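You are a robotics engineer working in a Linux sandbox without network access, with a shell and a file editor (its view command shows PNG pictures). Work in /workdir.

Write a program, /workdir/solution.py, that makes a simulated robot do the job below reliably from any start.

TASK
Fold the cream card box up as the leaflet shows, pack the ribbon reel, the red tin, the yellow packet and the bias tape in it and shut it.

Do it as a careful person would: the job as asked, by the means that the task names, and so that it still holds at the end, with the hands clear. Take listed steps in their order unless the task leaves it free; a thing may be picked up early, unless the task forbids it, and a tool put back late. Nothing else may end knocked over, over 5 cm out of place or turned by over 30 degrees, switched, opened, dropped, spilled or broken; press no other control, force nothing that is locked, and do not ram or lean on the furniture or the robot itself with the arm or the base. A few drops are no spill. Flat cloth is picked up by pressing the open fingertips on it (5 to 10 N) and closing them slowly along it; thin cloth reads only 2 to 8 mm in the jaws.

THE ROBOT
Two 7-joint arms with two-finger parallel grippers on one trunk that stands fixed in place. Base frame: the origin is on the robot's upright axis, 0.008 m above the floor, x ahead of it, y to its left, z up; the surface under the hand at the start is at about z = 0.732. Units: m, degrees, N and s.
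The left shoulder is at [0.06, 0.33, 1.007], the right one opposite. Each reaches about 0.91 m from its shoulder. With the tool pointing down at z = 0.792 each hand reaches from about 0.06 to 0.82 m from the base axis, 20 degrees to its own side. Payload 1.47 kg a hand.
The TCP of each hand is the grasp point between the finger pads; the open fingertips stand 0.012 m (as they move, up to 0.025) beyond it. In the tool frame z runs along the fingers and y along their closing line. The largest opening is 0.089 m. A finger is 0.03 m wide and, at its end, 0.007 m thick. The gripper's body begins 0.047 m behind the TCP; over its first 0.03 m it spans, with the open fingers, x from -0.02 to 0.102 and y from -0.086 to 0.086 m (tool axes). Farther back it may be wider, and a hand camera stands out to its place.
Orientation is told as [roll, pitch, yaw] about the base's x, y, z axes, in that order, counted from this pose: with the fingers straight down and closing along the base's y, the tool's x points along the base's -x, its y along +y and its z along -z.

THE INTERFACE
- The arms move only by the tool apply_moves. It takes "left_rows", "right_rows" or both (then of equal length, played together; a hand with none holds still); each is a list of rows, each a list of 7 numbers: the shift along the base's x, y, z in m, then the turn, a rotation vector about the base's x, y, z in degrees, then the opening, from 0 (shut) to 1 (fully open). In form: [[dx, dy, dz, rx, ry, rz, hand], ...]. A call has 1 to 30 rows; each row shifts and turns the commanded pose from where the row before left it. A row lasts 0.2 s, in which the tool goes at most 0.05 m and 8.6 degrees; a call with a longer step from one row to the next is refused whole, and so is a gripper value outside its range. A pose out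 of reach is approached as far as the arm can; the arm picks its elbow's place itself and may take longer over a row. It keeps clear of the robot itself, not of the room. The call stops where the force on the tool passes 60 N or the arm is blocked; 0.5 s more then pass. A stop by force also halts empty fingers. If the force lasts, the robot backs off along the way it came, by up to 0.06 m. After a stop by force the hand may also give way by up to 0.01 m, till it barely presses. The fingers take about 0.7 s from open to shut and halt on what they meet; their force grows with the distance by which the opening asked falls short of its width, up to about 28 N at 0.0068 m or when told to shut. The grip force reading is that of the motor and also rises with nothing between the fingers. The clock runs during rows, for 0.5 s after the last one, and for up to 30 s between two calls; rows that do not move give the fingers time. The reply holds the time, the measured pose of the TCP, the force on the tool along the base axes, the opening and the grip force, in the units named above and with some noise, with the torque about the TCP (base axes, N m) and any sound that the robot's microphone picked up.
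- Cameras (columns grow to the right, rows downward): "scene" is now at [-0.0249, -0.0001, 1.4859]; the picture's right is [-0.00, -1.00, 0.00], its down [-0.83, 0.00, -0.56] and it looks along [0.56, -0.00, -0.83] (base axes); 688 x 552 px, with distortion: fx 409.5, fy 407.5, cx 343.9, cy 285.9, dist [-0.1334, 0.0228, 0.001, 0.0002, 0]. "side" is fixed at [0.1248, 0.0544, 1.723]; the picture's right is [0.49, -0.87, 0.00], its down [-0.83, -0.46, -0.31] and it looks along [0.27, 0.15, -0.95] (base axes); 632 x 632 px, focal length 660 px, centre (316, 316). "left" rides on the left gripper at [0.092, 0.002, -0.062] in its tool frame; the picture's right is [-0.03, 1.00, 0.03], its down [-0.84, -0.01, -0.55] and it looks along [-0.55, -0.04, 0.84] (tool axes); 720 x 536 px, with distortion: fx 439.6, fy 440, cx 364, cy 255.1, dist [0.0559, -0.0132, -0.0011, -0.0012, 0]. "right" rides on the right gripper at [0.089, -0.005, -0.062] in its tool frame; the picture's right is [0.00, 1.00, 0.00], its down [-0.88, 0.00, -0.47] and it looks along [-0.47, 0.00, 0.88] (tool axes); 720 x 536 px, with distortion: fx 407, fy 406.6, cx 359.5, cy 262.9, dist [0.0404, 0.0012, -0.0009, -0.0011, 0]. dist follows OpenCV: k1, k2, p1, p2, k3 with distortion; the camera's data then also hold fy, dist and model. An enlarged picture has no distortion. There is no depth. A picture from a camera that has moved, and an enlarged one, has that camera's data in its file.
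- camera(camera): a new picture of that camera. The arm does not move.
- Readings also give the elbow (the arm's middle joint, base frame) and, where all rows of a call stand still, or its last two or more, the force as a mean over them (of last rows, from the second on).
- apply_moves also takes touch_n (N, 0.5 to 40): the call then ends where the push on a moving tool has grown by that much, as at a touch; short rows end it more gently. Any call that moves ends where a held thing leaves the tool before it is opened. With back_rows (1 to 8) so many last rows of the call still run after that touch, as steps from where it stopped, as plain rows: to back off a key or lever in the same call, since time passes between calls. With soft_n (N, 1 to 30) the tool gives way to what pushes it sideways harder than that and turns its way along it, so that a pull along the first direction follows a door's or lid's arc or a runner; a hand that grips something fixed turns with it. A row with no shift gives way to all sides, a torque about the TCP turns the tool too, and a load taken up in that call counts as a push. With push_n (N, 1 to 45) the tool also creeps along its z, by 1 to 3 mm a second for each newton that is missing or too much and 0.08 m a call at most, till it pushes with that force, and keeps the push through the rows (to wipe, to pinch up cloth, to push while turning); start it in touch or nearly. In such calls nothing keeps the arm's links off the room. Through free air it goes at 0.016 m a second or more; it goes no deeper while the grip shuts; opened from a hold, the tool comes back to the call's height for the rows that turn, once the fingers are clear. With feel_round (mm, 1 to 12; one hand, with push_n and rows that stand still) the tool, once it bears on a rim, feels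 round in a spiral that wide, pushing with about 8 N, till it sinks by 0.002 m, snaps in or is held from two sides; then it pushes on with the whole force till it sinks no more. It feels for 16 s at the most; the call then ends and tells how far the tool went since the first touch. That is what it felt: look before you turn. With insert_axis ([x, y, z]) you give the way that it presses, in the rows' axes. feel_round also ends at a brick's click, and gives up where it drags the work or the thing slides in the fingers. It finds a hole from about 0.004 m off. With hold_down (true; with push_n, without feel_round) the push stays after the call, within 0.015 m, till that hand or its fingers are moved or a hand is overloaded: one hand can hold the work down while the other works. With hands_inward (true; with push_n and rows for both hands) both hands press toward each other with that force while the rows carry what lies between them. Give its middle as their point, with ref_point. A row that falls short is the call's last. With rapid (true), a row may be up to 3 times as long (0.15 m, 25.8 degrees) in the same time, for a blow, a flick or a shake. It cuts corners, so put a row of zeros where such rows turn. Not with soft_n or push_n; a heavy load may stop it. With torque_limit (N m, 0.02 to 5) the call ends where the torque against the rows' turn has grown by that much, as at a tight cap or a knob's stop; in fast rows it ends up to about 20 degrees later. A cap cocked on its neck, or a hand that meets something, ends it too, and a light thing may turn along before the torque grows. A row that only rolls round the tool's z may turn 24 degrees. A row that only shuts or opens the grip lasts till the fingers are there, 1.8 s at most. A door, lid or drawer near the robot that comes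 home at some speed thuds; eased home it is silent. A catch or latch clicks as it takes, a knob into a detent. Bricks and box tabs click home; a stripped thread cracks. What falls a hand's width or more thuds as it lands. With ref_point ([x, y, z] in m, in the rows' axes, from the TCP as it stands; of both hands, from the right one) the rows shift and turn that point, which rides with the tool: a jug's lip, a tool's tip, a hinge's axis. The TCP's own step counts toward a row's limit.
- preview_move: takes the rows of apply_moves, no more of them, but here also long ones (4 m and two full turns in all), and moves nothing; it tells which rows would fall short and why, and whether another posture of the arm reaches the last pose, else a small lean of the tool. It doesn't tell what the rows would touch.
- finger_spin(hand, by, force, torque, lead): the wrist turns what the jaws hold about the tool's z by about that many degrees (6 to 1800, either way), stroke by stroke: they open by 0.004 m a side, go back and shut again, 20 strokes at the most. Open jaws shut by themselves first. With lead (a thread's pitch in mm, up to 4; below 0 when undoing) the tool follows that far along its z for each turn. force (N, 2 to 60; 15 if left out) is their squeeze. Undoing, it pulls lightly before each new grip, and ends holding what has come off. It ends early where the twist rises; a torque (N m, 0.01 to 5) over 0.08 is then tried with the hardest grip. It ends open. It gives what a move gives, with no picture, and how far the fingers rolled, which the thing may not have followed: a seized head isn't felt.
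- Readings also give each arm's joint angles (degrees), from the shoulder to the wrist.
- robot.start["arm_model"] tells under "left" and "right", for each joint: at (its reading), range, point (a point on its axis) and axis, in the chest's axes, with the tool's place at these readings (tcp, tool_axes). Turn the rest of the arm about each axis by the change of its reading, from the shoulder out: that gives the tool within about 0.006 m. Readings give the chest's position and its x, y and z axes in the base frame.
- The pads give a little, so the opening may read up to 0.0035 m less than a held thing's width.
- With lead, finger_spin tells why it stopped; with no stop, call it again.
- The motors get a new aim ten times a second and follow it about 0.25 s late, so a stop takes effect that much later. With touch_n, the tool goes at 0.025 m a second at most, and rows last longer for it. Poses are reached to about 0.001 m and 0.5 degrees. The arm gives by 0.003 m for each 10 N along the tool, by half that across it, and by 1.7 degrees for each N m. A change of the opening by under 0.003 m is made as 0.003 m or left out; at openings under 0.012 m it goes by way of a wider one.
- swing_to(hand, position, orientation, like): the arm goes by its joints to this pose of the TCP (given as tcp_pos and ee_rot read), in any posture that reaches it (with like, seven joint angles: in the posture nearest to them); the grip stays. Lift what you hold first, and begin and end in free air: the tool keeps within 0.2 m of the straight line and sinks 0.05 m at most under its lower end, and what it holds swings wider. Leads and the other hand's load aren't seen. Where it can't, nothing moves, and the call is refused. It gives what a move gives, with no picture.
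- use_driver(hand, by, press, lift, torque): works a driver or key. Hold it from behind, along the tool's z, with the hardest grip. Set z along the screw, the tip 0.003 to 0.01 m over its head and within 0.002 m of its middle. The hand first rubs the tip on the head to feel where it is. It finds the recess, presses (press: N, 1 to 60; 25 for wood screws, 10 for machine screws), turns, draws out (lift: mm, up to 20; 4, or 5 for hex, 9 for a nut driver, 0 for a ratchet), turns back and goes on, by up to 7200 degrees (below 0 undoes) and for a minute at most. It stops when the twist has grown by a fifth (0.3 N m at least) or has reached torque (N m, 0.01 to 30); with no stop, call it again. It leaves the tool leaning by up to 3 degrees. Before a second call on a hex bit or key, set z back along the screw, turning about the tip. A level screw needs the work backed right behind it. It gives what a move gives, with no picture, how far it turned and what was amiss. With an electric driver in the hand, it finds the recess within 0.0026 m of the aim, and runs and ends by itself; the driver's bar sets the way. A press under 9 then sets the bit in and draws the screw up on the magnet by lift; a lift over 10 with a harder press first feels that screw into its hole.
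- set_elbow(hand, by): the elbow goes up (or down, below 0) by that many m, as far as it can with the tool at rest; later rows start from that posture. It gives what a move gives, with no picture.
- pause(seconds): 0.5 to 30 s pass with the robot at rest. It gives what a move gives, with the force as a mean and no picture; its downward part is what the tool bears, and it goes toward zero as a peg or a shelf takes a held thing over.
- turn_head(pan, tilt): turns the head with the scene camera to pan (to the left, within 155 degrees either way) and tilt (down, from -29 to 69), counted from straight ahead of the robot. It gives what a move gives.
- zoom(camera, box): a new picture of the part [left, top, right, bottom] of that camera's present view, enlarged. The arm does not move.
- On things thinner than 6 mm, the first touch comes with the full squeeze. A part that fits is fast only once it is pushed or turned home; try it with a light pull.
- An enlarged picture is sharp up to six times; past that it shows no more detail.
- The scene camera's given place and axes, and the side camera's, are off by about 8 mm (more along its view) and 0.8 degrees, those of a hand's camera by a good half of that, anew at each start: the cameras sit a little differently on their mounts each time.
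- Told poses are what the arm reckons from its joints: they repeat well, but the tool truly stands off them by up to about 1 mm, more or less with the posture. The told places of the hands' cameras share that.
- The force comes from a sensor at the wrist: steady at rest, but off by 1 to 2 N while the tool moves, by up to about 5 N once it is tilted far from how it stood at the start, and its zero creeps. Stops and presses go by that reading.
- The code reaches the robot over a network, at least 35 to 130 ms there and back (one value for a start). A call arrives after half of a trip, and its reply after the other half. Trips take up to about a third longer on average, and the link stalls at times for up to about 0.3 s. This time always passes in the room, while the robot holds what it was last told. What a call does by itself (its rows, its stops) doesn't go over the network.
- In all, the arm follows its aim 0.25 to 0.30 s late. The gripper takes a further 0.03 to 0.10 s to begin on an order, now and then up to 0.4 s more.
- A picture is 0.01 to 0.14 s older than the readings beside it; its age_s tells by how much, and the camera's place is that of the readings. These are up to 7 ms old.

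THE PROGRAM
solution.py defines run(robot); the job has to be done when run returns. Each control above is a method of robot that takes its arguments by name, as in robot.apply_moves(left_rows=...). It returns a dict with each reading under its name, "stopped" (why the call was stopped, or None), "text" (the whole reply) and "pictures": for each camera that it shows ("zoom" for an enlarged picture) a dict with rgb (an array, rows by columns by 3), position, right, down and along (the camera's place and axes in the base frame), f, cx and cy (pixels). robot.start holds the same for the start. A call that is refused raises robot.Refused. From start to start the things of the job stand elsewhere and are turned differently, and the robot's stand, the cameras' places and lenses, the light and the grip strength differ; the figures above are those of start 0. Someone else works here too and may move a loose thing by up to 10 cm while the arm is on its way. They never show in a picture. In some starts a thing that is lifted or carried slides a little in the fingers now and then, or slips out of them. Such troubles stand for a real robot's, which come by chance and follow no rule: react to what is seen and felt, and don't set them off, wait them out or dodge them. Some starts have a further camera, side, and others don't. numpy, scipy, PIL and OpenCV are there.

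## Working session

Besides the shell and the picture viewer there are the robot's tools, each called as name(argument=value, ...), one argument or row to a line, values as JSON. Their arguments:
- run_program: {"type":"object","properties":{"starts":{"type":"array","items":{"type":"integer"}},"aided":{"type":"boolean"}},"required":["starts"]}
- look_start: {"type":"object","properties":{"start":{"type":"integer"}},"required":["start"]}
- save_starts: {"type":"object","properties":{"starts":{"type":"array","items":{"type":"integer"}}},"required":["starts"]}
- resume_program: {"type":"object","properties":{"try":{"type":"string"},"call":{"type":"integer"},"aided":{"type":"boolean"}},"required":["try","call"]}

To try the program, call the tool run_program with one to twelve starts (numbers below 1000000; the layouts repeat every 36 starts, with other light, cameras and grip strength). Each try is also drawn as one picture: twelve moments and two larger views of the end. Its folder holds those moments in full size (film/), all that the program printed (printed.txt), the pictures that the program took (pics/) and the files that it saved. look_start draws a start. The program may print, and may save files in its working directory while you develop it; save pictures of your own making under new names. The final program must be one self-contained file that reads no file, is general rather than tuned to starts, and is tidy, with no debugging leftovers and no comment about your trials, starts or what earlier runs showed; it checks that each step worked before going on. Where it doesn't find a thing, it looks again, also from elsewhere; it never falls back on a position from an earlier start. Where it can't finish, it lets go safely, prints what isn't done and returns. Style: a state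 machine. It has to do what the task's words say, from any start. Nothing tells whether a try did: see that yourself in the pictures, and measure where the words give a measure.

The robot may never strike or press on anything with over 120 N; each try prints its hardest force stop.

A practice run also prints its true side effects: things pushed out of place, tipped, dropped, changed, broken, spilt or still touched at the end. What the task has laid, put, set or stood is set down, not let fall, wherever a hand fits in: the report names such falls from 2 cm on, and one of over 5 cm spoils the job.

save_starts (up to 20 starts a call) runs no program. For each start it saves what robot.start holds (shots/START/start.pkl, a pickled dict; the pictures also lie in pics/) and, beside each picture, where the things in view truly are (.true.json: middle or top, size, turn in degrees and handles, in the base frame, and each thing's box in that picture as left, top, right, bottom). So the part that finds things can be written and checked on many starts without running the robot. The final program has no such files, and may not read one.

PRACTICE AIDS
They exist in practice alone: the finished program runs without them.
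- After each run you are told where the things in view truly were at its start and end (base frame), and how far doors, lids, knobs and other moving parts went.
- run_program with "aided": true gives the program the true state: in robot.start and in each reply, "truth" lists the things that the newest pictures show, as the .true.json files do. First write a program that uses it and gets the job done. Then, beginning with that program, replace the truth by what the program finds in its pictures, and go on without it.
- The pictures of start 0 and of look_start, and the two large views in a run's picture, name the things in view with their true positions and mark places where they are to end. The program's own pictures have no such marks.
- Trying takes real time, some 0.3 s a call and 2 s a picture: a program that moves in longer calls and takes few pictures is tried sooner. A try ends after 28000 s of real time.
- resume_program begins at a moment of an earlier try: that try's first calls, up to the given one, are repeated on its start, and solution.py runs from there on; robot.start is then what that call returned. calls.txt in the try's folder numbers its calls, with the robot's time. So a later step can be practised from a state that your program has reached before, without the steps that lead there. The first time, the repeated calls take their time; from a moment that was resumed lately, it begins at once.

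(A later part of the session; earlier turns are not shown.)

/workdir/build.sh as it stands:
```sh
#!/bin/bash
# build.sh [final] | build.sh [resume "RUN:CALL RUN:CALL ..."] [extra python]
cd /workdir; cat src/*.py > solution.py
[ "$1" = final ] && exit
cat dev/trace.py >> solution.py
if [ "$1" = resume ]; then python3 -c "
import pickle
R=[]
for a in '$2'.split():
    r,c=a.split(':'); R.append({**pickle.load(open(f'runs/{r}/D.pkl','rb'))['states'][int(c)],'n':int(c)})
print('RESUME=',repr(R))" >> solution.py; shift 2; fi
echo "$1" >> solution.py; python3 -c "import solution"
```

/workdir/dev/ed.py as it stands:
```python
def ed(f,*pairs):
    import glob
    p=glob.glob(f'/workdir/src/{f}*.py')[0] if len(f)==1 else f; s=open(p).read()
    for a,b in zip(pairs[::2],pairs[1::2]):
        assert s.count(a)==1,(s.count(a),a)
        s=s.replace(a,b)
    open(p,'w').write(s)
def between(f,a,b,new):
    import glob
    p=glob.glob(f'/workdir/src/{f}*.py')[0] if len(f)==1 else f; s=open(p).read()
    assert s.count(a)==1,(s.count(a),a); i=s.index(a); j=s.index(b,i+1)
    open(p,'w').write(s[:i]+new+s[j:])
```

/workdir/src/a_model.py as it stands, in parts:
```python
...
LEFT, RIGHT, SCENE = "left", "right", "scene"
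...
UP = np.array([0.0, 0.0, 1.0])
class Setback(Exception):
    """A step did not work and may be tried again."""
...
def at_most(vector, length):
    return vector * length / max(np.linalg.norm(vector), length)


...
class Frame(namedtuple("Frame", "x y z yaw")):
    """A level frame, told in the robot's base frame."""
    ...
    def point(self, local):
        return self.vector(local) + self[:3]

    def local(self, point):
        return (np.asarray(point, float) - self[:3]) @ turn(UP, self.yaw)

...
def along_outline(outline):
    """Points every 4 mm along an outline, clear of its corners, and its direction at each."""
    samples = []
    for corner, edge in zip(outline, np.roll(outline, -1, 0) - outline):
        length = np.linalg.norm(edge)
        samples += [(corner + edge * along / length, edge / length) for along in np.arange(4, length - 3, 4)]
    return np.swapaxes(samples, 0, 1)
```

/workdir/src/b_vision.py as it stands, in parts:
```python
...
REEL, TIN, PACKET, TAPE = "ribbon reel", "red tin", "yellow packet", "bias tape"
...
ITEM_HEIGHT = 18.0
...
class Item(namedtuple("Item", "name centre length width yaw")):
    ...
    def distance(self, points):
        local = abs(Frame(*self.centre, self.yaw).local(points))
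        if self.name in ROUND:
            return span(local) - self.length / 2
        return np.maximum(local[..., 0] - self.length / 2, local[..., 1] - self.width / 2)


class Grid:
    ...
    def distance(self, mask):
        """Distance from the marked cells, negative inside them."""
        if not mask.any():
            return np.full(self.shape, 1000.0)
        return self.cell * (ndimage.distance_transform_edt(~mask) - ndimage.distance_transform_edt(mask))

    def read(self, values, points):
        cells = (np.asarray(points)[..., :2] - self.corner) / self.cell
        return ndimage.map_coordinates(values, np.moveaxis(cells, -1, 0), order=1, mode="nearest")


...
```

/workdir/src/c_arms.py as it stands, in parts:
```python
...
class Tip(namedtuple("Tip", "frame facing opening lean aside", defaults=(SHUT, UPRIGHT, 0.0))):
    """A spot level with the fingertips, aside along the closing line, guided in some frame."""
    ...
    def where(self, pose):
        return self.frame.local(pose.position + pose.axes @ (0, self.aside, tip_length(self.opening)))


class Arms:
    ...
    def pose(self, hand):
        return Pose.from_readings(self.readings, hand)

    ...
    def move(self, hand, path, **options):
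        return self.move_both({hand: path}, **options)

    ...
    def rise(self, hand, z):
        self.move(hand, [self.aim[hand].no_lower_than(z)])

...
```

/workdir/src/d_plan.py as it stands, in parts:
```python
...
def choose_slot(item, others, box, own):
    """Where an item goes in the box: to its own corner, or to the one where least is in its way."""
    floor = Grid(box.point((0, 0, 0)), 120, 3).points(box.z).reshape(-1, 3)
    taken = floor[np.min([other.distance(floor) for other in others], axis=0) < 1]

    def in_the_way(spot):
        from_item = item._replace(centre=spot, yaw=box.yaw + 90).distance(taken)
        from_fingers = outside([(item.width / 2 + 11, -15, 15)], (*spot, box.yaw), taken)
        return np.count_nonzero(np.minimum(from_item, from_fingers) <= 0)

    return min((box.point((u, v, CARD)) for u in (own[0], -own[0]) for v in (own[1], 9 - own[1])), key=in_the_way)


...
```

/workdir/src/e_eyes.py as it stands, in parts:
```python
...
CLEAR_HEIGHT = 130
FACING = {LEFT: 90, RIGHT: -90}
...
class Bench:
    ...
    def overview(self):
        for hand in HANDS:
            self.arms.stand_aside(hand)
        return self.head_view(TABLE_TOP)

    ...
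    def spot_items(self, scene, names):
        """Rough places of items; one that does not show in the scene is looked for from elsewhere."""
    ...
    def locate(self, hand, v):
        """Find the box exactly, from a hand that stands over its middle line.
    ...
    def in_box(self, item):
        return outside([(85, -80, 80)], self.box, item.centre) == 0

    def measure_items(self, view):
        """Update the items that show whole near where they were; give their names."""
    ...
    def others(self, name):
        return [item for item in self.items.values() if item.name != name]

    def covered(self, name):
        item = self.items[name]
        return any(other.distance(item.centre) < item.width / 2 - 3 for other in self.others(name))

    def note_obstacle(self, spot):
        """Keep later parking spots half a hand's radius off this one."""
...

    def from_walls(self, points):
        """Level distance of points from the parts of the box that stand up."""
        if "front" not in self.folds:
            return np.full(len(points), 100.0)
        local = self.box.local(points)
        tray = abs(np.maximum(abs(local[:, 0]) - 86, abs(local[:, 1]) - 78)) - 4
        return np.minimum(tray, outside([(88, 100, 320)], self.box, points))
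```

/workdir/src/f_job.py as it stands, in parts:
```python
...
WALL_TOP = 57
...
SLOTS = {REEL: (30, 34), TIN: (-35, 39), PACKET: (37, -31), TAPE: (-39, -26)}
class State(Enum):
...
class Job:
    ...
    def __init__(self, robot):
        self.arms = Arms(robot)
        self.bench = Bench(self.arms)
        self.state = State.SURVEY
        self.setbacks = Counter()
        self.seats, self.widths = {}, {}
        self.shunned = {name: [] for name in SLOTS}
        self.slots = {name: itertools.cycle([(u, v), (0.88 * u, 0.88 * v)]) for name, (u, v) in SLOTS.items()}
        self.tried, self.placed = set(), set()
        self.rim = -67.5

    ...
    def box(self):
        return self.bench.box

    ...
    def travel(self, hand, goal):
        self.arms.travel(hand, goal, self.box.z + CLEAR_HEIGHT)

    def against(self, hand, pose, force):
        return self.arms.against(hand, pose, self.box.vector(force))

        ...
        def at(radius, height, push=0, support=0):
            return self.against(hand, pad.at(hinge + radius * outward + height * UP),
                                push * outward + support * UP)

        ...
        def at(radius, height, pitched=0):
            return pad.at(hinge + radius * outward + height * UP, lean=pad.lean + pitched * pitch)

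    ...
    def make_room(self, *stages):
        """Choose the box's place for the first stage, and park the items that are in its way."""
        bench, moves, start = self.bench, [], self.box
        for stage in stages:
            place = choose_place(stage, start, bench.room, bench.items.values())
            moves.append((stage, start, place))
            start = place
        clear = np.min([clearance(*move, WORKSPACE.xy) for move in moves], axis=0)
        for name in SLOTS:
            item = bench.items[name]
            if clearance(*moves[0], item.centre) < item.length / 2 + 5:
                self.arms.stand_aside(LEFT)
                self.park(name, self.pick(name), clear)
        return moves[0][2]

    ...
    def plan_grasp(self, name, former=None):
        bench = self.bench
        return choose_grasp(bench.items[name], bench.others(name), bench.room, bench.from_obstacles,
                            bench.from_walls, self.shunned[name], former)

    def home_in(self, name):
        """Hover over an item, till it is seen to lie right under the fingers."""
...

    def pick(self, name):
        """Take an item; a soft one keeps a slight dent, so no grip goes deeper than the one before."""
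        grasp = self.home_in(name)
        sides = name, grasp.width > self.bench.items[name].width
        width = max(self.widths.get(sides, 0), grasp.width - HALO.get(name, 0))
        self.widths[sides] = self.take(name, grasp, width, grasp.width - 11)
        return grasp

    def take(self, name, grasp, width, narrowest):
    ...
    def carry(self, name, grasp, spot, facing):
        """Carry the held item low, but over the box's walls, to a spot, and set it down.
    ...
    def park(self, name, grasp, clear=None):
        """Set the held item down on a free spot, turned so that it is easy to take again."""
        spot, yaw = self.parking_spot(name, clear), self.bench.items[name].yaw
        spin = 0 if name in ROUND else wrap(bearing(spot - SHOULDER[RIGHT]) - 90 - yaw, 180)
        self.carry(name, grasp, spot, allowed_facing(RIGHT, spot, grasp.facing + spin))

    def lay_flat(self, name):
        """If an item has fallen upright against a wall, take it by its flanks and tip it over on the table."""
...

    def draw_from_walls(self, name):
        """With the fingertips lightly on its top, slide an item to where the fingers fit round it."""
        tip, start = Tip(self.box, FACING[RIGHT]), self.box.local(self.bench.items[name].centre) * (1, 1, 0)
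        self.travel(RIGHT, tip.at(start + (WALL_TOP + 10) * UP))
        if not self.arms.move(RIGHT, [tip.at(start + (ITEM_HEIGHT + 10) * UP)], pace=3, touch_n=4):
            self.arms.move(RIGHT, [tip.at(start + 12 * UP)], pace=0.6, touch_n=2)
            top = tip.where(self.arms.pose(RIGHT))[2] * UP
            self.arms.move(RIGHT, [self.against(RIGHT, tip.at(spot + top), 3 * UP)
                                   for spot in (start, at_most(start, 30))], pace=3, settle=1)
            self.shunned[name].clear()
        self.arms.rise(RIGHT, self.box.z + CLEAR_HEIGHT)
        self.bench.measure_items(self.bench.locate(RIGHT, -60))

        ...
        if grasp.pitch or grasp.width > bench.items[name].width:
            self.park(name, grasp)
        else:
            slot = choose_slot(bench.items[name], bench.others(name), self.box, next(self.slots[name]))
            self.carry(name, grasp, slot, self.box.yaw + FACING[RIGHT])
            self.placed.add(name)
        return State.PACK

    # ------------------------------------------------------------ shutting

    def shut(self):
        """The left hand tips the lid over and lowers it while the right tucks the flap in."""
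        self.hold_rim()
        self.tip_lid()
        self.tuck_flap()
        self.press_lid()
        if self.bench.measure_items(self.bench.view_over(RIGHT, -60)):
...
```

run_program(
  starts=[1171,1174,1186,1183,1190,1188],
  aided=true,
)

```text
start 1171: the program ran to its end; ended at 1073 s after 590 calls; force stops 0; side effects: none; picture: runs/191_start1171/film.png
truly, at the start (base frame, m): cream card box middle [0.439, 0.161, 0.742], turned 6.0 degrees; ribbon reel middle [0.43, -0.151, 0.751], turned 91.0 degrees; cream card box inside top [0.439, 0.163, 0.744], turned 6.0 degrees; red tin middle [0.376, -0.062, 0.75], turned -77.0 degrees; yellow packet middle [0.511, -0.095, 0.75], turned -133.0 degrees; bias tape middle [0.622, -0.059, 0.75], turned -65.0 degrees; cream card box back wall middle [0.428, 0.269, 0.742], turned to -0.0 degrees (shut 90.0, open 0.0); cream card box inner wall middle [0.457, -0.005, 0.742], turned to -0.0 degrees (shut 90.0, open 0.0); cream card box left side middle [0.327, 0.15, 0.742], turned to -0.0 degrees (shut 90.0, open 0.0); cream card box left back ear middle [0.316, 0.257, 0.742], turned to 0.0 degrees (shut 90.0, open 0.0); cream card box right side middle [0.552, 0.173, 0.742], turned to -0.0 degrees (shut 90.0, open 0.0); cream card box wall top middle [0.454, 0.024, 0.742], turned to -0.0 degrees (shut 90.0, open 0.0); cream card box right back ear middle [0.541, 0.28, 0.742], turned to 0.0 degrees (shut 90.0, open 0.0); cream card box front wall middle [0.451, 0.053, 0.742], turned to -0.0 degrees (shut 90.0, open 0.0); cream card box lid middle [0.418, 0.371, 0.742], turned to 0.0 degrees (shut 90.0, open 0.0); cream card box left front ear middle [0.338, 0.043, 0.742], turned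 to -0.0 degrees (shut 90.0, open 0.0)
truly, at the end (base frame, m): cream card box middle [0.497, -0.007, 0.752], turned -166.0 degrees; ribbon reel middle [0.474, -0.044, 0.76], turned -105.0 degrees; cream card box inside top [0.497, -0.009, 0.753], turned -166.0 degrees; red tin middle [0.545, -0.013, 0.767], turned -41.0 degrees; yellow packet middle [0.424, 0.014, 0.755], turned 104.0 degrees; bias tape middle [0.622, -0.059, 0.75], turned -65.0 degrees; cream card box wall top middle [0.473, 0.068, 0.805], turned to 83.5 degrees (shut 90.0, open 0.0); cream card box right lid wing middle [0.447, -0.187, 0.846], turned to 91.6 degrees (shut 90.0, open 0.0); cream card box lid flap middle [0.533, -0.23, 0.917], turned to 47.7 degrees (shut 90.0, open 0.0); cream card box left lid wing middle [0.603, -0.149, 0.863], turned to 93.2 degrees (shut 90.0, open 0.0); cream card box lid middle [0.53, -0.18, 0.839], turned to 12.8 degrees (shut 90.0, open 0.0); cream card box right side middle [0.411, -0.028, 0.769], turned to 90.9 degrees (shut 90.0, open 0.0); cream card box right back ear middle [0.458, -0.097, 0.772], turned to 90.7 degrees (shut 90.0, open 0.0); cream card box inner wall middle [0.477, 0.065, 0.779], turned to 95.7 degrees (shut 90.0, open 0.0); cream card box left back ear middle [0.568, -0.069, 0.784], turned to 91.8 degrees (shut 90.0, open 0.0); cream card box front wall middle [0.475, 0.072, 0.778], turned to 89.5 degrees (shut 90.0, open 0.0)
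truly, parts that move: cream card box back wall turns from 90 (shut) to 0 (open) degrees: -0 at the start, -0.1 to 40.7 on the way, 35.3 at the end; cream card box inner wall turns from 90 (shut) to 0 (open) degrees: -0 at the start, -0 to 133.5 on the way, 95.7 at the end; cream card box left side turns from 90 (shut) to 0 (open) degrees: -0 at the start, -0 to 149.4 on the way, 91 at the end; cream card box left back ear turns from 90 (shut) to 0 (open) degrees: 0 at the start, -38.8 to 172 on the way, 91.8 at the end; cream card box right side turns from 90 (shut) to 0 (open) degrees: -0 at the start, -0 to 149.6 on the way, 90.9 at the end; cream card box wall top turns from 90 (shut) to 0 (open) degrees: -0 at the start, -0 to 85.4 on the way, 83.5 at the end; cream card box right back ear turns from 90 (shut) to 0 (open) degrees: 0 at the start, -39.2 to 172 on the way, 90.7 at the end; cream card box front wall turns from 90 (shut) to 0 (open) degrees: -0 at the start, -0 to 90.6 on the way, 89.5 at the end

start 1174: the program ran to its end; ended at 1077 s after 616 calls; force stops 0; side effects: ribbon reel was let fall 4 cm into its place; picture: runs/191_start1174/film.png
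truly, at the start (base frame, m): cream card box middle [0.445, 0.124, 0.734], turned -7.0 degrees; ribbon reel middle [0.332, -0.173, 0.742], turned -69.0 degrees; cream card box inside top [0.445, 0.126, 0.736], turned -7.0 degrees; red tin middle [0.593, -0.119, 0.741], turned 35.0 degrees; yellow packet middle [0.392, -0.145, 0.741], turned -53.0 degrees; bias tape middle [0.491, -0.148, 0.741], turned -74.0 degrees; cream card box front wall middle [0.432, 0.016, 0.734], turned to -0.0 degrees (shut 90.0, open 0.0); cream card box right side middle [0.557, 0.111, 0.734], turned to -0.0 degrees (shut 90.0, open 0.0); cream card box wall top middle [0.429, -0.013, 0.734], turned to -0.0 degrees (shut 90.0, open 0.0); cream card box right front ear middle [0.545, 0.004, 0.734], turned to -0.0 degrees (shut 90.0, open 0.0); cream card box left side middle [0.332, 0.137, 0.734], turned to -0.0 degrees (shut 90.0, open 0.0); cream card box back wall middle [0.457, 0.231, 0.734], turned to -0.0 degrees (shut 90.0, open 0.0); cream card box inner wall middle [0.426, -0.043, 0.734], turned to -0.0 degrees (shut 90.0, open 0.0); cream card box left front ear middle [0.32, 0.03, 0.734], turned to -0.0 degrees (shut 90.0, open 0.0); cream card box right back ear middle [0.569, 0.218, 0.734], turned to 0.0 degrees (shut 90.0, open 0.0); cream card box left back ear middle [0.345, 0.244, 0.734], turned to 0.0 degrees (shut 90.0, open 0.0)
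truly, at the end (base frame, m): cream card box middle [0.289, 0.197, 0.734], turned 6.0 degrees; ribbon reel middle [0.337, 0.16, 0.745], turned -140.0 degrees; cream card box inside top [0.289, 0.199, 0.736], turned 6.0 degrees; red tin middle [0.593, -0.119, 0.741], turned 35.0 degrees; yellow packet middle [0.392, -0.145, 0.741], turned -53.0 degrees; bias tape middle [0.491, -0.148, 0.741], turned -74.0 degrees; cream card box lid flap middle [0.268, 0.412, 0.908], turned to 47.6 degrees (shut 90.0, open 0.0); cream card box wall top middle [0.297, 0.119, 0.787], turned to 84.8 degrees (shut 90.0, open 0.0); cream card box lid middle [0.272, 0.368, 0.826], turned to 13.6 degrees (shut 90.0, open 0.0); cream card box right front ear middle [0.354, 0.125, 0.761], turned to 89.6 degrees (shut 90.0, open 0.0); cream card box right lid wing middle [0.355, 0.362, 0.842], turned to 91.6 degrees (shut 90.0, open 0.0); cream card box inner wall middle [0.296, 0.123, 0.762], turned to 94.4 degrees (shut 90.0, open 0.0); cream card box front wall middle [0.297, 0.116, 0.761], turned to 89.5 degrees (shut 90.0, open 0.0); cream card box right side middle [0.375, 0.206, 0.761], turned to 89.8 degrees (shut 90.0, open 0.0); cream card box left lid wing middle [0.192, 0.346, 0.842], turned to 90.3 degrees (shut 90.0, open 0.0); cream card box left front ear middle [0.239, 0.113, 0.761], turned to 89.6 degrees (shut 90.0, open 0.0)
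truly, parts that move: cream card box front wall turns from 90 (shut) to 0 (open) degrees: -0 at the start, -0 to 90.8 on the way, 89.5 at the end; cream card box right side turns from 90 (shut) to 0 (open) degrees: -0 at the start, -0 to 150.6 on the way, 89.8 at the end; cream card box wall top turns from 90 (shut) to 0 (open) degrees: -0 at the start, -0 to 87.2 on the way, 84.8 at the end; cream card box right front ear turns from 90 (shut) to 0 (open) degrees: -0 at the start, -43.2 to 171.3 on the way, 89.6 at the end; cream card box left side turns from 90 (shut) to 0 (open) degrees: -0 at the start, -0 to 146.7 on the way, 89 at the end; cream card box back wall turns from 90 (shut) to 0 (open) degrees: -0 at the start, -0.1 to 41.7 on the way, 37.7 at the end; cream card box inner wall turns from 90 (shut) to 0 (open) degrees: -0 at the start, -0 to 120.1 on the way, 94.4 at the end; cream card box left front ear turns from 90 (shut) to 0 (open) degrees: -0 at the start, -27.9 to 172 on the way, 89.6 at the end

start 1186: the program ran to its end; ended at 913 s after 496 calls; force stops 0; side effects: red tin was let fall 4 cm into its place; picture: runs/191_start1186/film.png
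truly, at the start (base frame, m): cream card box middle [0.413, 0.151, 0.733], turned 13.0 degrees; ribbon reel middle [0.53, -0.082, 0.742], turned -133.0 degrees; cream card box inside top [0.413, 0.153, 0.734], turned 13.0 degrees; red tin middle [0.357, -0.206, 0.74], turned -50.0 degrees; yellow packet middle [0.478, -0.18, 0.74], turned -26.0 degrees; bias tape middle [0.282, -0.149, 0.741], turned 116.0 degrees; cream card box front wall middle [0.437, 0.046, 0.733], turned to -0.0 degrees (shut 90.0, open 0.0); cream card box right side middle [0.523, 0.176, 0.733], turned to -0.0 degrees (shut 90.0, open 0.0); cream card box wall top middle [0.443, 0.016, 0.733], turned to -0.0 degrees (shut 90.0, open 0.0); cream card box right front ear middle [0.547, 0.071, 0.733], turned to -0.0 degrees (shut 90.0, open 0.0); cream card box inner wall middle [0.45, -0.012, 0.733], turned to -0.0 degrees (shut 90.0, open 0.0); cream card box left side middle [0.303, 0.126, 0.733], turned to -0.0 degrees (shut 90.0, open 0.0); cream card box back wall middle [0.389, 0.257, 0.733], turned to -0.0 degrees (shut 90.0, open 0.0); cream card box left front ear middle [0.326, 0.021, 0.733], turned to -0.0 degrees (shut 90.0, open 0.0); cream card box right back ear middle [0.5, 0.281, 0.733], turned to 0.0 degrees (shut 90.0, open 0.0); cream card box left back ear middle [0.279, 0.231, 0.733], turned to 0.0 degrees (shut 90.0, open 0.0)
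truly, at the end (base frame, m): cream card box middle [0.453, 0.048, 0.733], turned 13.0 degrees; ribbon reel middle [0.474, 0.085, 0.745], turned -150.0 degrees; cream card box inside top [0.452, 0.05, 0.734], turned 13.0 degrees; red tin middle [0.406, -0.01, 0.743], turned -67.0 degrees; yellow packet middle [0.478, -0.18, 0.74], turned -26.0 degrees; bias tape middle [0.282, -0.149, 0.741], turned 116.0 degrees; cream card box wall top middle [0.47, -0.028, 0.786], turned to 83.8 degrees (shut 90.0, open 0.0); cream card box left front ear middle [0.414, -0.041, 0.759], turned to 89.6 degrees (shut 90.0, open 0.0); cream card box inner wall middle [0.469, -0.025, 0.76], turned to 95.4 degrees (shut 90.0, open 0.0); cream card box front wall middle [0.471, -0.031, 0.759], turned to 89.5 degrees (shut 90.0, open 0.0); cream card box left side middle [0.368, 0.029, 0.759], turned to 89.7 degrees (shut 90.0, open 0.0); cream card box right front ear middle [0.526, -0.015, 0.759], turned to 89.6 degrees (shut 90.0, open 0.0); cream card box left lid wing middle [0.339, 0.181, 0.843], turned to 92.3 degrees (shut 90.0, open 0.0); cream card box left back ear middle [0.38, 0.107, 0.759], turned to 100.3 degrees (shut 90.0, open 0.0); cream card box right side middle [0.537, 0.068, 0.759], turned to 89.7 degrees (shut 90.0, open 0.0); cream card box lid flap middle [0.406, 0.253, 0.911], turned to 48.0 degrees (shut 90.0, open 0.0)
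truly, parts that move: cream card box front wall turns from 90 (shut) to 0 (open) degrees: -0 at the start, -0 to 90.6 on the way, 89.5 at the end; cream card box right side turns from 90 (shut) to 0 (open) degrees: -0 at the start, -0 to 150.1 on the way, 89.7 at the end; cream card box wall top turns from 90 (shut) to 0 (open) degrees: -0 at the start, -0 to 87.1 on the way, 83.8 at the end; cream card box right front ear turns from 90 (shut) to 0 (open) degrees: -0 at the start, -41.3 to 171.4 on the way, 89.6 at the end; cream card box inner wall turns from 90 (shut) to 0 (open) degrees: -0 at the start, -0 to 126.8 on the way, 95.4 at the end; cream card box left side turns from 90 (shut) to 0 (open) degrees: -0 at the start, -0 to 148.3 on the way, 89.7 at the end; cream card box back wall turns from 90 (shut) to 0 (open) degrees: -0 at the start, -0.1 to 40.6 on the way, 39.7 at the end; cream card box left front ear turns from 90 (shut) to 0 (open) degrees: -0 at the start, -34.4 to 171.8 on the way, 89.6 at the end

start 1183: the program ran to its end; ended at 876 s after 450 calls; force stops 0; side effects: red tin was let fall 2 cm into its place; picture: runs/191_start1183/film.png
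truly, at the start (base frame, m): cream card box middle [0.474, 0.109, 0.739], turned 11.0 degrees; ribbon reel middle [0.457, -0.121, 0.748], turned 83.0 degrees; cream card box inside top [0.474, 0.111, 0.741], turned 11.0 degrees; red tin middle [0.577, -0.229, 0.747], turned -110.0 degrees; yellow packet middle [0.48, -0.236, 0.747], turned -163.0 degrees; bias tape middle [0.345, -0.244, 0.747], turned -7.0 degrees; cream card box back wall middle [0.453, 0.215, 0.739], turned to -0.0 degrees (shut 90.0, open 0.0); cream card box left side middle [0.363, 0.087, 0.739], turned to -0.0 degrees (shut 90.0, open 0.0); cream card box left back ear middle [0.342, 0.192, 0.739], turned to 0.0 degrees (shut 90.0, open 0.0); cream card box front wall middle [0.496, 0.003, 0.739], turned to -0.0 degrees (shut 90.0, open 0.0); cream card box right side middle [0.585, 0.132, 0.739], turned to -0.0 degrees (shut 90.0, open 0.0); cream card box left front ear middle [0.385, -0.018, 0.739], turned to -0.0 degrees (shut 90.0, open 0.0); cream card box right back ear middle [0.564, 0.237, 0.739], turned to 0.0 degrees (shut 90.0, open 0.0); cream card box wall top middle [0.501, -0.026, 0.739], turned to -0.0 degrees (shut 90.0, open 0.0); cream card box right front ear middle [0.606, 0.026, 0.739], turned to -0.0 degrees (shut 90.0, open 0.0); cream card box lid middle [0.432, 0.316, 0.739], turned to -0.0 degrees (shut 90.0, open 0.0)
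truly, at the end (base frame, m): cream card box middle [0.434, 0.041, 0.739], turned 2.0 degrees; ribbon reel middle [0.463, 0.075, 0.751], turned 56.0 degrees; cream card box inside top [0.434, 0.043, 0.741], turned 2.0 degrees; red tin middle [0.389, 0.0, 0.75], turned -121.0 degrees; yellow packet middle [0.47, 0.01, 0.75], turned 92.0 degrees; bias tape middle [0.392, 0.076, 0.75], turned -88.0 degrees; cream card box left back ear middle [0.374, 0.117, 0.766], turned to 89.5 degrees (shut 90.0, open 0.0)
truly, parts that move: cream card box back wall turns from 90 (shut) to 0 (open) degrees: -0 at the start, -0.1 to 90.5 on the way, 87.1 at the end; cream card box left side turns from 90 (shut) to 0 (open) degrees: -0 at the start, -0 to 149.9 on the way, 89.4 at the end; cream card box left back ear turns from 90 (shut) to 0 (open) degrees: 0 at the start, -40.7 to 172 on the way, 89.5 at the end; cream card box front wall turns from 90 (shut) to 0 (open) degrees: -0 at the start, -0 to 90.7 on the way, 89.5 at the end; cream card box right side turns from 90 (shut) to 0 (open) degrees: -0 at the start, -0 to 150.3 on the way, 90 at the end; cream card box left front ear turns from 90 (shut) to 0 (open) degrees: -0 at the start, -40.8 to 172 on the way, 89.6 at the end; cream card box right back ear turns from 90 (shut) to 0 (open) degrees: 0 at the start, -42.1 to 170.7 on the way, 89.4 at the end; cream card box wall top turns from 90 (shut) to 0 (open) degrees: -0 at the start, -0 to 88.2 on the way, 84.7 at the end

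start 1190: the program ran to its end; ended at 883 s after 456 calls; force stops 0; side effects: none; picture: runs/191_start1190/film.png
truly, at the start (base frame, m): cream card box middle [0.477, 0.15, 0.741], turned -21.0 degrees; ribbon reel middle [0.411, -0.101, 0.75], turned -56.0 degrees; cream card box inside top [0.478, 0.152, 0.743], turned -21.0 degrees; red tin middle [0.637, -0.136, 0.749], turned -115.0 degrees; yellow packet middle [0.664, -0.063, 0.748], turned -173.0 degrees; bias tape middle [0.553, -0.077, 0.749], turned -84.0 degrees; cream card box left side middle [0.371, 0.19, 0.741], turned to -0.0 degrees (shut 90.0, open 0.0); cream card box front wall middle [0.439, 0.049, 0.741], turned to -0.0 degrees (shut 90.0, open 0.0); cream card box left front ear middle [0.333, 0.09, 0.741], turned to -0.0 degrees (shut 90.0, open 0.0); cream card box back wall middle [0.515, 0.251, 0.741], turned to -0.0 degrees (shut 90.0, open 0.0); cream card box wall top middle [0.428, 0.021, 0.741], turned to -0.0 degrees (shut 90.0, open 0.0); cream card box left back ear middle [0.409, 0.291, 0.741], turned to 0.0 degrees (shut 90.0, open 0.0); cream card box right side middle [0.583, 0.11, 0.741], turned to -0.0 degrees (shut 90.0, open 0.0); cream card box inner wall middle [0.418, -0.007, 0.741], turned to -0.0 degrees (shut 90.0, open 0.0); cream card box right front ear middle [0.545, 0.009, 0.741], turned to -0.0 degrees (shut 90.0, open 0.0); cream card box right back ear middle [0.621, 0.211, 0.741], turned to 0.0 degrees (shut 90.0, open 0.0)
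truly, at the end (base frame, m): cream card box middle [0.414, 0.053, 0.741], turned 0.0 degrees; ribbon reel middle [0.461, 0.013, 0.753], turned -86.0 degrees; cream card box inside top [0.414, 0.055, 0.743], turned 0.0 degrees; red tin middle [0.38, 0.092, 0.752], turned -130.0 degrees; yellow packet middle [0.449, 0.092, 0.751], turned 90.0 degrees; bias tape middle [0.374, 0.027, 0.752], turned -90.0 degrees; cream card box left back ear middle [0.356, 0.132, 0.768], turned to 89.5 degrees (shut 90.0, open 0.0); cream card box back wall middle [0.414, 0.136, 0.768], turned to 87.7 degrees (shut 90.0, open 0.0)
truly, parts that move: cream card box left side turns from 90 (shut) to 0 (open) degrees: -0 at the start, -0 to 149.1 on the way, 89.4 at the end; cream card box front wall turns from 90 (shut) to 0 (open) degrees: -0 at the start, -0 to 90.6 on the way, 89.5 at the end; cream card box left front ear turns from 90 (shut) to 0 (open) degrees: -0 at the start, -37.8 to 172 on the way, 89.6 at the end; cream card box back wall turns from 90 (shut) to 0 (open) degrees: -0 at the start, -0.1 to 90.6 on the way, 87.7 at the end; cream card box wall top turns from 90 (shut) to 0 (open) degrees: -0 at the start, -0 to 87 on the way, 83.3 at the end; cream card box left back ear turns from 90 (shut) to 0 (open) degrees: 0 at the start, -37.7 to 172 on the way, 89.5 at the end; cream card box right side turns from 90 (shut) to 0 (open) degrees: -0 at the start, -0 to 147.9 on the way, 89 at the end; cream card box inner wall turns from 90 (shut) to 0 (open) degrees: -0 at the start, -0 to 122.1 on the way, 95.9 at the end

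start 1188: the program ran to its end; ended at 1395 s after 870 calls; force stops 0; side effects: bias tape was let fall 2 cm into its place; picture: runs/191_start1188/film.png
truly, at the start (base frame, m): cream card box middle [0.425, 0.212, 0.734], turned 13.0 degrees; ribbon reel middle [0.315, 0.028, 0.741], turned 18.0 degrees; cream card box inside top [0.425, 0.214, 0.735], turned 13.0 degrees; red tin middle [0.535, -0.102, 0.741], turned 76.0 degrees; yellow packet middle [0.322, -0.1, 0.741], turned 95.0 degrees; bias tape middle [0.414, -0.05, 0.741], turned 48.0 degrees; cream card box right side middle [0.536, 0.237, 0.734], turned to -0.0 degrees (shut 90.0, open 0.0); cream card box back wall middle [0.401, 0.318, 0.734], turned to -0.0 degrees (shut 90.0, open 0.0); cream card box right back ear middle [0.512, 0.342, 0.734], turned to 0.0 degrees (shut 90.0, open 0.0); cream card box front wall middle [0.449, 0.107, 0.734], turned to -0.0 degrees (shut 90.0, open 0.0); cream card box right front ear middle [0.559, 0.132, 0.734], turned to -0.0 degrees (shut 90.0, open 0.0); cream card box left side middle [0.315, 0.187, 0.734], turned to -0.0 degrees (shut 90.0, open 0.0); cream card box wall top middle [0.456, 0.077, 0.734], turned to -0.0 degrees (shut 90.0, open 0.0); cream card box left back ear middle [0.291, 0.292, 0.734], turned to 0.0 degrees (shut 90.0, open 0.0); cream card box lid middle [0.378, 0.418, 0.734], turned to 0.0 degrees (shut 90.0, open 0.0); leaflet middle [0.743, 0.195, 0.865], turned -99.0 degrees
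truly, at the end (base frame, m): cream card box middle [0.432, 0.038, 0.734], turned 3.0 degrees; ribbon reel middle [0.46, 0.069, 0.744], turned -46.0 degrees; cream card box inside top [0.431, 0.039, 0.735], turned 3.0 degrees; red tin middle [0.395, 0.075, 0.744], turned 49.0 degrees; yellow packet middle [0.397, 0.006, 0.744], turned 93.0 degrees; bias tape middle [0.357, -0.001, 0.751], turned 93.0 degrees; cream card box wall top middle [0.435, -0.041, 0.787], turned to 84.1 degrees (shut 90.0, open 0.0); cream card box left front ear middle [0.378, -0.043, 0.761], turned to 89.6 degrees (shut 90.0, open 0.0); cream card box inner wall middle [0.435, -0.037, 0.761], turned to 95.1 degrees (shut 90.0, open 0.0); cream card box left side middle [0.345, 0.033, 0.76], turned to 89.3 degrees (shut 90.0, open 0.0); cream card box front wall middle [0.436, -0.044, 0.76], turned to 89.5 degrees (shut 90.0, open 0.0); cream card box left lid wing middle [0.343, 0.185, 0.845], turned to 92.1 degrees (shut 90.0, open 0.0); cream card box right front ear middle [0.493, -0.038, 0.761], turned to 89.6 degrees (shut 90.0, open 0.0); cream card box left back ear middle [0.37, 0.112, 0.761], turned to 91.5 degrees (shut 90.0, open 0.0); cream card box right side middle [0.518, 0.042, 0.76], turned to 89.3 degrees (shut 90.0, open 0.0); cream card box lid flap middle [0.421, 0.244, 0.914], turned to 47.4 degrees (shut 90.0, open 0.0)
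truly, parts that move: cream card box right side turns from 90 (shut) to 0 (open) degrees: -0 at the start, -0 to 150.5 on the way, 89.3 at the end; cream card box back wall turns from 90 (shut) to 0 (open) degrees: -0 at the start, -0.1 to 41.5 on the way, 40.5 at the end; cream card box right back ear turns from 90 (shut) to 0 (open) degrees: 0 at the start, -43 to 171.7 on the way, 100.4 at the end; cream card box front wall turns from 90 (shut) to 0 (open) degrees: -0 at the start, -0 to 90.5 on the way, 89.5 at the end; cream card box right front ear turns from 90 (shut) to 0 (open) degrees: -0 at the start, -43.1 to 172 on the way, 89.6 at the end; cream card box left side turns from 90 (shut) to 0 (open) degrees: -0 at the start, -0 to 149.4 on the way, 89.3 at the end; cream card box wall top turns from 90 (shut) to 0 (open) degrees: -0 at the start, -0 to 87.1 on the way, 84.1 at the end; cream card box left back ear turns from 90 (shut) to 0 (open) degrees: 0 at the start, -38.7 to 172 on the way, 91.5 at the end
```

```bash
cd /workdir; for s in 1171 1174 1186 1188; do echo "--- $s"; sed -n '/TEST let go/,$p' runs/191_start$s/log.txt | grep "Setback\|items\|draw_from\|take:\|carry:\|middle" | grep -v "^  # items *$" | cut -c1-150 | head -$([ $s = 1171 ] && echo 52 || echo 15); done
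```

```text
--- 1171
Setback in packing the items: TEST let go red tin at -48,-38.
  # items  reel(30,34|50x50 e2) tin(-48,-36|43x43 e2)
  # middle red tin -48,-37,21 true ('-46,-37,12', 0)
  # items  reel(30,33|51x51 e2) tin(-48,-38|42x42 e2)
  # items  tin(-48,-37|42x42 e2)
302 take:1635  r(-47.3,-36.8,53.9) w66.8 F(0.1,-0.0,1.3) !touch
Setback in packing the items: the fingers met something beside the red tin.
  # items  reel(29,33|50x50 e2) tin(-48,-37|43x43 e2)
  # middle red tin -49,-37,22 true ('-46,-37,12', 0)
325 draw_from_walls:1721  r(-47.8,-37.3,28.4) w0.0 F(-0.4,-0.1,-0.5)
326 draw_from_walls:1722  r(-47.9,-37.6,20.1) w0.0 F(-0.5,0.2,-0.3) !touch
327 draw_from_walls:1724  r(-24.6,-17.6,20.1) w0.0 F(-2.4,-1.0,3.8)
  # items  reel(29,33|51x51 e2) tin(-26,-18|42x42 e2)
  # items  reel(28,31|51x51 e2) tin(-25,-20|43x43 e3)
  # items  tin(-21,-20|43x43 e4)
337 take:1635  r(-20.8,-19.7,9.0) w52.7 F(-0.8,-0.1,-0.4)
338 take:1640  r(-20.9,-19.6,7.6) w41.6 F(-0.3,-0.2,-0.3) g17.8
339 carry:1659  r(-29.4,34.5,76.2) w41.6 F(-0.7,0.1,-1.0) g17.3
340 carry:1662  r(-29.5,35.0,7.8) w41.6 F(-0.8,-0.1,0.0) g17.9 !touch
  # items  reel(31,33|50x50 e1) tin(-32,37|43x43 e2)
  # items  packet(75,-219|60x39 e4)
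  # items  packet(73,-215|60x39 e2) tape(133,-146|72x33 e2)
  # items  packet(73,-214|61x39 e2) tape(133,-146|72x33 e2)
354 take:1635  r(73.4,-214.6,8.1) w62.8 F(-0.4,0.3,-0.3)
355 take:1640  r(73.2,-214.9,4.1) w38.3 F(-0.5,-0.0,-0.6) g14.0
356 _carry:1931  r(57.5,-37.2,76.2) w38.3 F(-0.4,0.2,-0.8) g13.4
357 _carry:1932  r(58.4,-38.8,46.1) w38.3 F(-1.4,-0.4,0.0) g12.8 !touch
Setback in packing the items: TEST let go yellow packet at 58,-38.
  # items  reel(31,33|50x50 e1) tin(-32,37|42x42 e1)
  # middle yellow packet 53,-36,20 true ('56,-36,12', 0)
  # items  reel(30,34|50x50 e3) tin(-33,37|42x42 e2)
  # items  reel(31,36|47x47 e4) tin(-38,38|34x34 e7)
  # items  reel(36,30|51x51 e5) tin(-25,36|42x42 e7) packet(59,-38|62x42 e4)
399 take:1635  r(58.9,-37.3,11.2) w66.1 F(-0.3,-0.1,-0.2)
400 take:1640  r(58.9,-37.4,7.4) w41.6 F(-0.4,-0.3,-0.3) g10.7 B=38 box(-9.3,1.6,-0.4,0.0)
401 carry:1659  r(33.7,-25.9,75.3) w41.6 F(-0.5,0.1,-1.5) g11.0 box(100.4,-61.6,0.6,1.0)
402 carry:1662  r(33.8,-26.6,21.7) w41.6 F(-0.6,0.2,-1.7) g12.0 box(100.2,-62.6,-0.4,2.0) !touch
403 carry:1665  r(58.0,-38.8,76.0) w41.6 F(-0.5,-0.1,-1.6) g11.1 box(-9.8,-0.3,0.6,1.0)
Setback in packing the items: the yellow packet met something on its way down.
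  # items  reel(31,33|50x50 e1) tin(-36,31|42x42 e2) packet(65,-29|48x40 e8)
  # middle yellow packet 64,-36,19 true ('67,-36,12', 0)
  # items  reel(29,33|50x50 e2) tin(-36,31|42x42 e2)
  # items  reel(29,34|51x51 e3) tin(-42,33|35x35 e7)
  # items  reel(35,30|50x50 e5) packet(70,-38|62x41 e3)
445 take:1635  r(69.6,-37.8,11.4) w64.8 F(-0.5,-0.1,-0.2)
446 take:1640  r(69.6,-37.9,7.7) w41.6 F(-0.6,0.0,-0.2) g11.0
447 carry:1659  r(36.2,-32.0,76.8) w41.6 F(-0.6,-0.0,-1.3) g10.8 box(102.6,-68.7,-0.2,2.0)
448 carry:1662  r(35.9,-32.2,23.4) w41.6 F(-1.3,-0.1,-1.6) g11.8 !touch
449 carry:1665  r(70.7,-37.5,75.7) w41.6 F(-0.8,-0.0,-1.5) g10.4 box(2.8,1.9,-0.2,1.0)
Setback in packing the items: the yellow packet met something on its way down.
  # items  reel(30,33|50x50 e2) tin(-41,26|43x43 e2) packet(65,-30|47x41 e7)
  # middle yellow packet 64,-36,20 true ('67,-36,12', 0)
--- 1174
Setback in packing the items: TEST let go ribbon reel at 54,-42.
  # middle ribbon reel 47,-44,23 true ('48,-44,12', 0)
  # items  reel(47,-42|53x53 e2)
  # items  reel(46,-44|53x53 e2)
278 take:1635  r(47.3,-43.4,57.0) w77.2 F(-0.3,-0.7,1.3) box(1.2,1.6,0.4,0.0) !touch
Setback in packing the items: the fingers met something beside the ribbon reel.
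  # items  reel(47,-43|53x53 e2)
  # middle ribbon reel 47,-44,23 true ('48,-44,12', 0)
300 draw_from_walls:1721  r(50.3,-44.7,28.9) w0.0 F(-0.1,-1.1,-0.2)
301 draw_from_walls:1722  r(50.9,-44.7,22.1) w0.0 F(0.0,-0.7,0.2) !touch
302 draw_from_walls:1724  r(21.1,-20.3,21.8) w0.0 F(0.2,-1.7,5.7) B=39 box(-17.0,19.6,-0.4,0.0)
  # items  reel(47,-43|53x53 e2)
  # items  reel(48,-46|53x53 e2) tin(144,-195|43x43 e1) packet(-55,-195|54x34 e5) tape(40,-211|64x32 e1)
  # items  reel(46,-46|54x54 e2) packet(-57,-198|58x36 e1)
316 take:1635  r(47.2,-45.0,52.6) w76.8 F(-0.0,-1.1,0.1) box(1.9,5.0,-0.1,0.0) !touch
--- 1186
Setback in packing the items: TEST let go red tin at -59,-46.
  # items  reel(29,34|50x50 e3)
  # middle red tin -58,-46,28 true ('-58,-46,11', 0)
289 take:1635  r(-58.4,-45.7,56.2) w53.6 F(-1.4,-0.3,1.8) !touch
Setback in packing the items: the fingers met something beside the red tin.
  # items  reel(29,34|50x50 e3) tin(-58,-46|44x44 e1)
  # middle red tin -58,-46,28 true ('-58,-47,11', 0)
311 take:1635  r(-58.1,-45.8,56.0) w53.6 F(-1.1,0.4,1.8) !touch
Setback in packing the items: the fingers met something beside the red tin.
  # items  reel(29,34|50x50 e3) tin(-58,-46|44x44 e1)
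  # middle red tin -58,-46,28 true ('-58,-46,11', 0)
333 take:1635  r(-58.7,-45.4,55.9) w53.6 F(-1.3,-0.3,1.7) !touch
Setback in packing the items: the fingers met something beside the red tin.
  # items  reel(29,34|51x51 e2) tin(-59,-46|45x45 e0)
  # middle red tin -59,-45,28 true ('-59,-46,11', 0)
--- 1188
Setback in packing the items: TEST let go ribbon reel at -56,-43.
  # items  reel(-52,-42|48x48 e1)
  # middle ribbon reel -52,-42,22 true ('-52,-43,12', 0)
  # items  reel(-51,-42|47x47 e1)
  # items  reel(-52,-43|48x48 e1)
308 take:1635  r(-51.4,-41.2,46.6) w57.2 F(-0.5,-0.4,1.2) box(-1.9,-1.1,-0.3,0.0) !touch
Setback in packing the items: the fingers met something beside the ribbon reel.
  # items  reel(-52,-42|48x48 e2)
  # middle ribbon reel -52,-42,21 true ('-52,-43,12', 0)
332 draw_from_walls:1721  r(-49.6,-41.6,28.2) w0.0 F(-0.3,0.7,0.7)
333 draw_from_walls:1722  r(-49.7,-42.3,21.7) w0.0 F(-0.0,0.8,0.5) !touch
334 draw_from_walls:1724  r(-23.5,-19.4,21.7) w0.0 F(-1.1,-0.5,3.6)
  # items  reel(-25,-19|48x48 e1)
  # items  reel(-26,-19|47x47 e1)
  # items  reel(-26,-19|48x48 e1)
```

```bash
cd /workdir; python3 - <<'E'
exec(open('/workdir/dev/ed.py').read())
import re
s=open('src/f_job.py').read()
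a=s.index('    def draw_from_walls(self, name):'); b=s.index('    # ------------------------------------------------------------ shutting')
s=s[:a]+'''    def is_cornered(self, name, grasp):
        """Whether an item lies in the box where the fingers do not fit between it and the walls."""
        item, reach = self.bench.items[name], grasp.opening / 2 + 18
        fingers = Frame(*item.centre, grasp.facing).point([(x, y, 0) for x in (-15, 15) for y in (-reach, reach)])
        return self.bench.in_box(item) and self.bench.from_walls(name, fingers).min() < 0

    def nudge(self, name):
        """Slide an item a little way off the walls, with the fingertips lightly on its top."""
        tip, start = Tip(self.box, FACING[RIGHT]), self.box.local(self.bench.items[name].centre) * (1, 1, 0)
        start -= at_most(start, 8)
        self.travel(RIGHT, tip.at(start + (WALL_TOP + 10) * UP))
        if self.arms.move(RIGHT, [tip.at(start + (ITEM_HEIGHT + 10) * UP)], pace=3, touch_n=4):
            raise Setback(f"the fingertips met something above the {name}")
        self.arms.move(RIGHT, [tip.at(start + 12 * UP)], pace=0.6, touch_n=2)
        top = tip.where(self.arms.pose(RIGHT))[2] * UP
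        self.arms.move(RIGHT, [self.against(RIGHT, tip.at(spot + top), 3 * UP)
                               for spot in (start, start - at_most(start, 18))], pace=3, settle=1)
        self.arms.rise(RIGHT, self.box.z + CLEAR_HEIGHT)

    def clears_lid(self, name):
        """Whether an item lies clear of where the wings and the flap will go."""
        lining, _ = along_outline(np.array([(80, -67, 0), (80, 76, 0), (-80, 76, 0), (-80, -67, 0)]))
        return self.bench.items[name].distance(self.box.point(lining)).min() > 0

    def is_packed(self, name):
        """An item that fell into the box is set down anew, unless it is cornered."""
        in_place = (name in self.placed or self.make_do) and self.clears_lid(name)
        return self.bench.in_box(self.bench.items[name]) and (in_place or name in self.cornered)

    def pack(self):
        """Move one item; the state comes again till a look into the box shows all four."""
        bench = self.bench
        sure = self.cornered.union(bench.measure_items(bench.locate(RIGHT, -60)))
        unsure = [name for name in SLOTS if self.is_packed(name) and name not in sure]
        if unsure:
            bench.spot_items(bench.overview(), unsure)
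        name = next((name for name in SLOTS if not self.is_packed(name)), None)
        if name is None:
            return State.SHUT
        self.placed.discard(name)
        if name in self.tried and len(self.shunned[name]) < 4:
            self.lay_flat(name)
        self.tried.add(name)
        grasp = self.home_in(name)
        if self.is_cornered(name, grasp):
            if not self.clears_lid(name):
                self.nudge(name)
            self.cornered.add(name)
            return State.PACK
        self.pick(name, grasp)
        if grasp.pitch or grasp.width > bench.items[name].width:
            self.park(name, grasp)
        else:
            slot = choose_slot(bench.items[name], bench.others(name), self.box, next(self.slots[name]))
            self.carry(name, grasp, slot, self.box.yaw + FACING[RIGHT])
            self.placed.add(name)
        return State.PACK

'''+s[b:]
open('src/f_job.py','w').write(s)
ed('f','''    def pick(self, name):
        """Take an item; a soft one keeps a slight dent, so no grip goes deeper than the one before."""
        grasp = self.home_in(name)
''','''    def pick(self, name, grasp):
        """Take an item; a soft one keeps a slight dent, so no grip goes deeper than the one before."""
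''')
ed('f','''grasp.width - 11)
        return grasp
''','''grasp.width - 11)
''')
ed('f','''                self.park(name, self.pick(name), clear)
''','''                grasp = self.home_in(name)
                self.pick(name, grasp)
                self.park(name, grasp, clear)
''')
ed('f','''        self.tried, self.placed = set(), set()
''','''        self.tried, self.placed, self.cornered = set(), set(), set()
''')
ed('f','''                            bench.from_walls, self.shunned[name], former)''','''                            lambda points: bench.from_walls(name, points), self.shunned[name], former)''')
ed('e','''    def covered(self, name):
        item = self.items[name]
        return any(other.distance(item.centre) < item.width / 2 - 3 for other in self.others(name))

''','')
ed('e','''    def from_walls(self, points):
        """Level distance of points from the parts of the box that stand up."""
''','''    def from_walls(self, name, points):
        """How far points stay on an item's side of the parts of the box that stand up."""
''')
ed('e','''        tray = abs(np.maximum(abs(local[:, 0]) - 86, abs(local[:, 1]) - 78)) - 4
''','''        beyond = np.maximum(abs(local[:, 0]) - 86, abs(local[:, 1]) - 78)
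        tray = (-beyond if self.in_box(self.items[name]) else beyond) - 4
''')
ed('d','''    """Where an item goes in the box: to its own corner, or to the one where least is in its way."""''','''    """Where an item goes in the box: to its own corner or, if that is plainly taken, to the freest."""''')
ed('d','''        return np.count_nonzero(np.minimum(from_item, from_fingers) <= 0)
''','''        return max(15, np.count_nonzero(np.minimum(from_item, from_fingers) <= 0))
''')
s=open('dev/corner.py').read()
s=re.sub(r'CASES=.*?\n_run0','''CASES=[({PACKET:[(58,-38,-90)],TIN:[(-48,-38,-90)]},1),({REEL:[(58,-46,-90)],TAPE:[(-20,-104,0)]},1),({TIN:[(-59,-46,-90)],PACKET:[(50,-46,0)]},1),
 ({PACKET:[(10,-106,0),(0,-47,0)]},1),({REEL:[(-52,-42,-90)],PACKET:[(40,-35,-50)]},1),({TAPE:[(-63,-37,-90)]},1)]
_run0''',s,flags=re.S)
open('dev/corner.py','w').write(s)
E
grep -n "from_walls\|self.pick(" src/*.py; ./build.sh "$(cat dev/corner.py)
KEYS={0:(.439,.161),1:(.445,.124),2:(.413,.151),3:(.474,.109),4:(.477,.15),5:(.425,.212)}"; sed -n '/TEST let go bias/,$p' runs/191_start1188/log.txt | grep "Setback\|draw_from\|take:\|carry:\|middle" | cut -c1-130 | head -14
```

```text
src/e_eyes.py:179:    def from_walls(self, name, points):
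src/f_job.py:487:                self.pick(name, grasp)
src/f_job.py:545:                            lambda points: bench.from_walls(name, points), self.shunned[name], former)
src/f_job.py:659:        return self.bench.in_box(item) and self.bench.from_walls(name, fingers).min() < 0
src/f_job.py:704:        self.pick(name, grasp)
Setback in packing the items: TEST let go bias tape at -63,-37.
  # middle bias tape -75,-35,38 true ('-77,-35,19', 90)
430 take:1635  r(-62.6,-36.1,35.7) w42.4 F(-0.3,0.2,1.0)
431 take:1640  r(-62.6,-36.4,35.2) w36.4 F(0.0,0.2,0.7)
432 take:1640  r(-62.6,-36.3,35.0) w32.4 F(-0.1,0.2,0.9)
433 take:1640  r(-62.7,-36.4,35.0) w28.8 F(-0.3,0.1,1.2)
434 take:1640  r(-62.7,-36.5,35.0) w24.8 F(-0.1,0.2,0.9)
435 take:1640  r(-62.8,-36.4,35.0) w20.8 F(-0.1,0.3,1.0)
436 take:1640  r(-62.8,-36.5,35.0) w16.8 F(-0.1,0.2,0.8)
437 take:1640  r(-62.9,-36.5,35.0) w12.8 F(-0.0,0.3,0.6)
438 take:1646  r(-63.0,-36.5,36.4) w42.8 F(-0.0,0.3,0.5)
Setback in packing the items: the bias tape is not in the fingers.
  # middle bias tape -76,-37,41 true ('-77,-35,19', 90)
477 take:1635  r(-64.3,-37.7,38.7) w43.6 F(-0.2,0.3,0.6)
```

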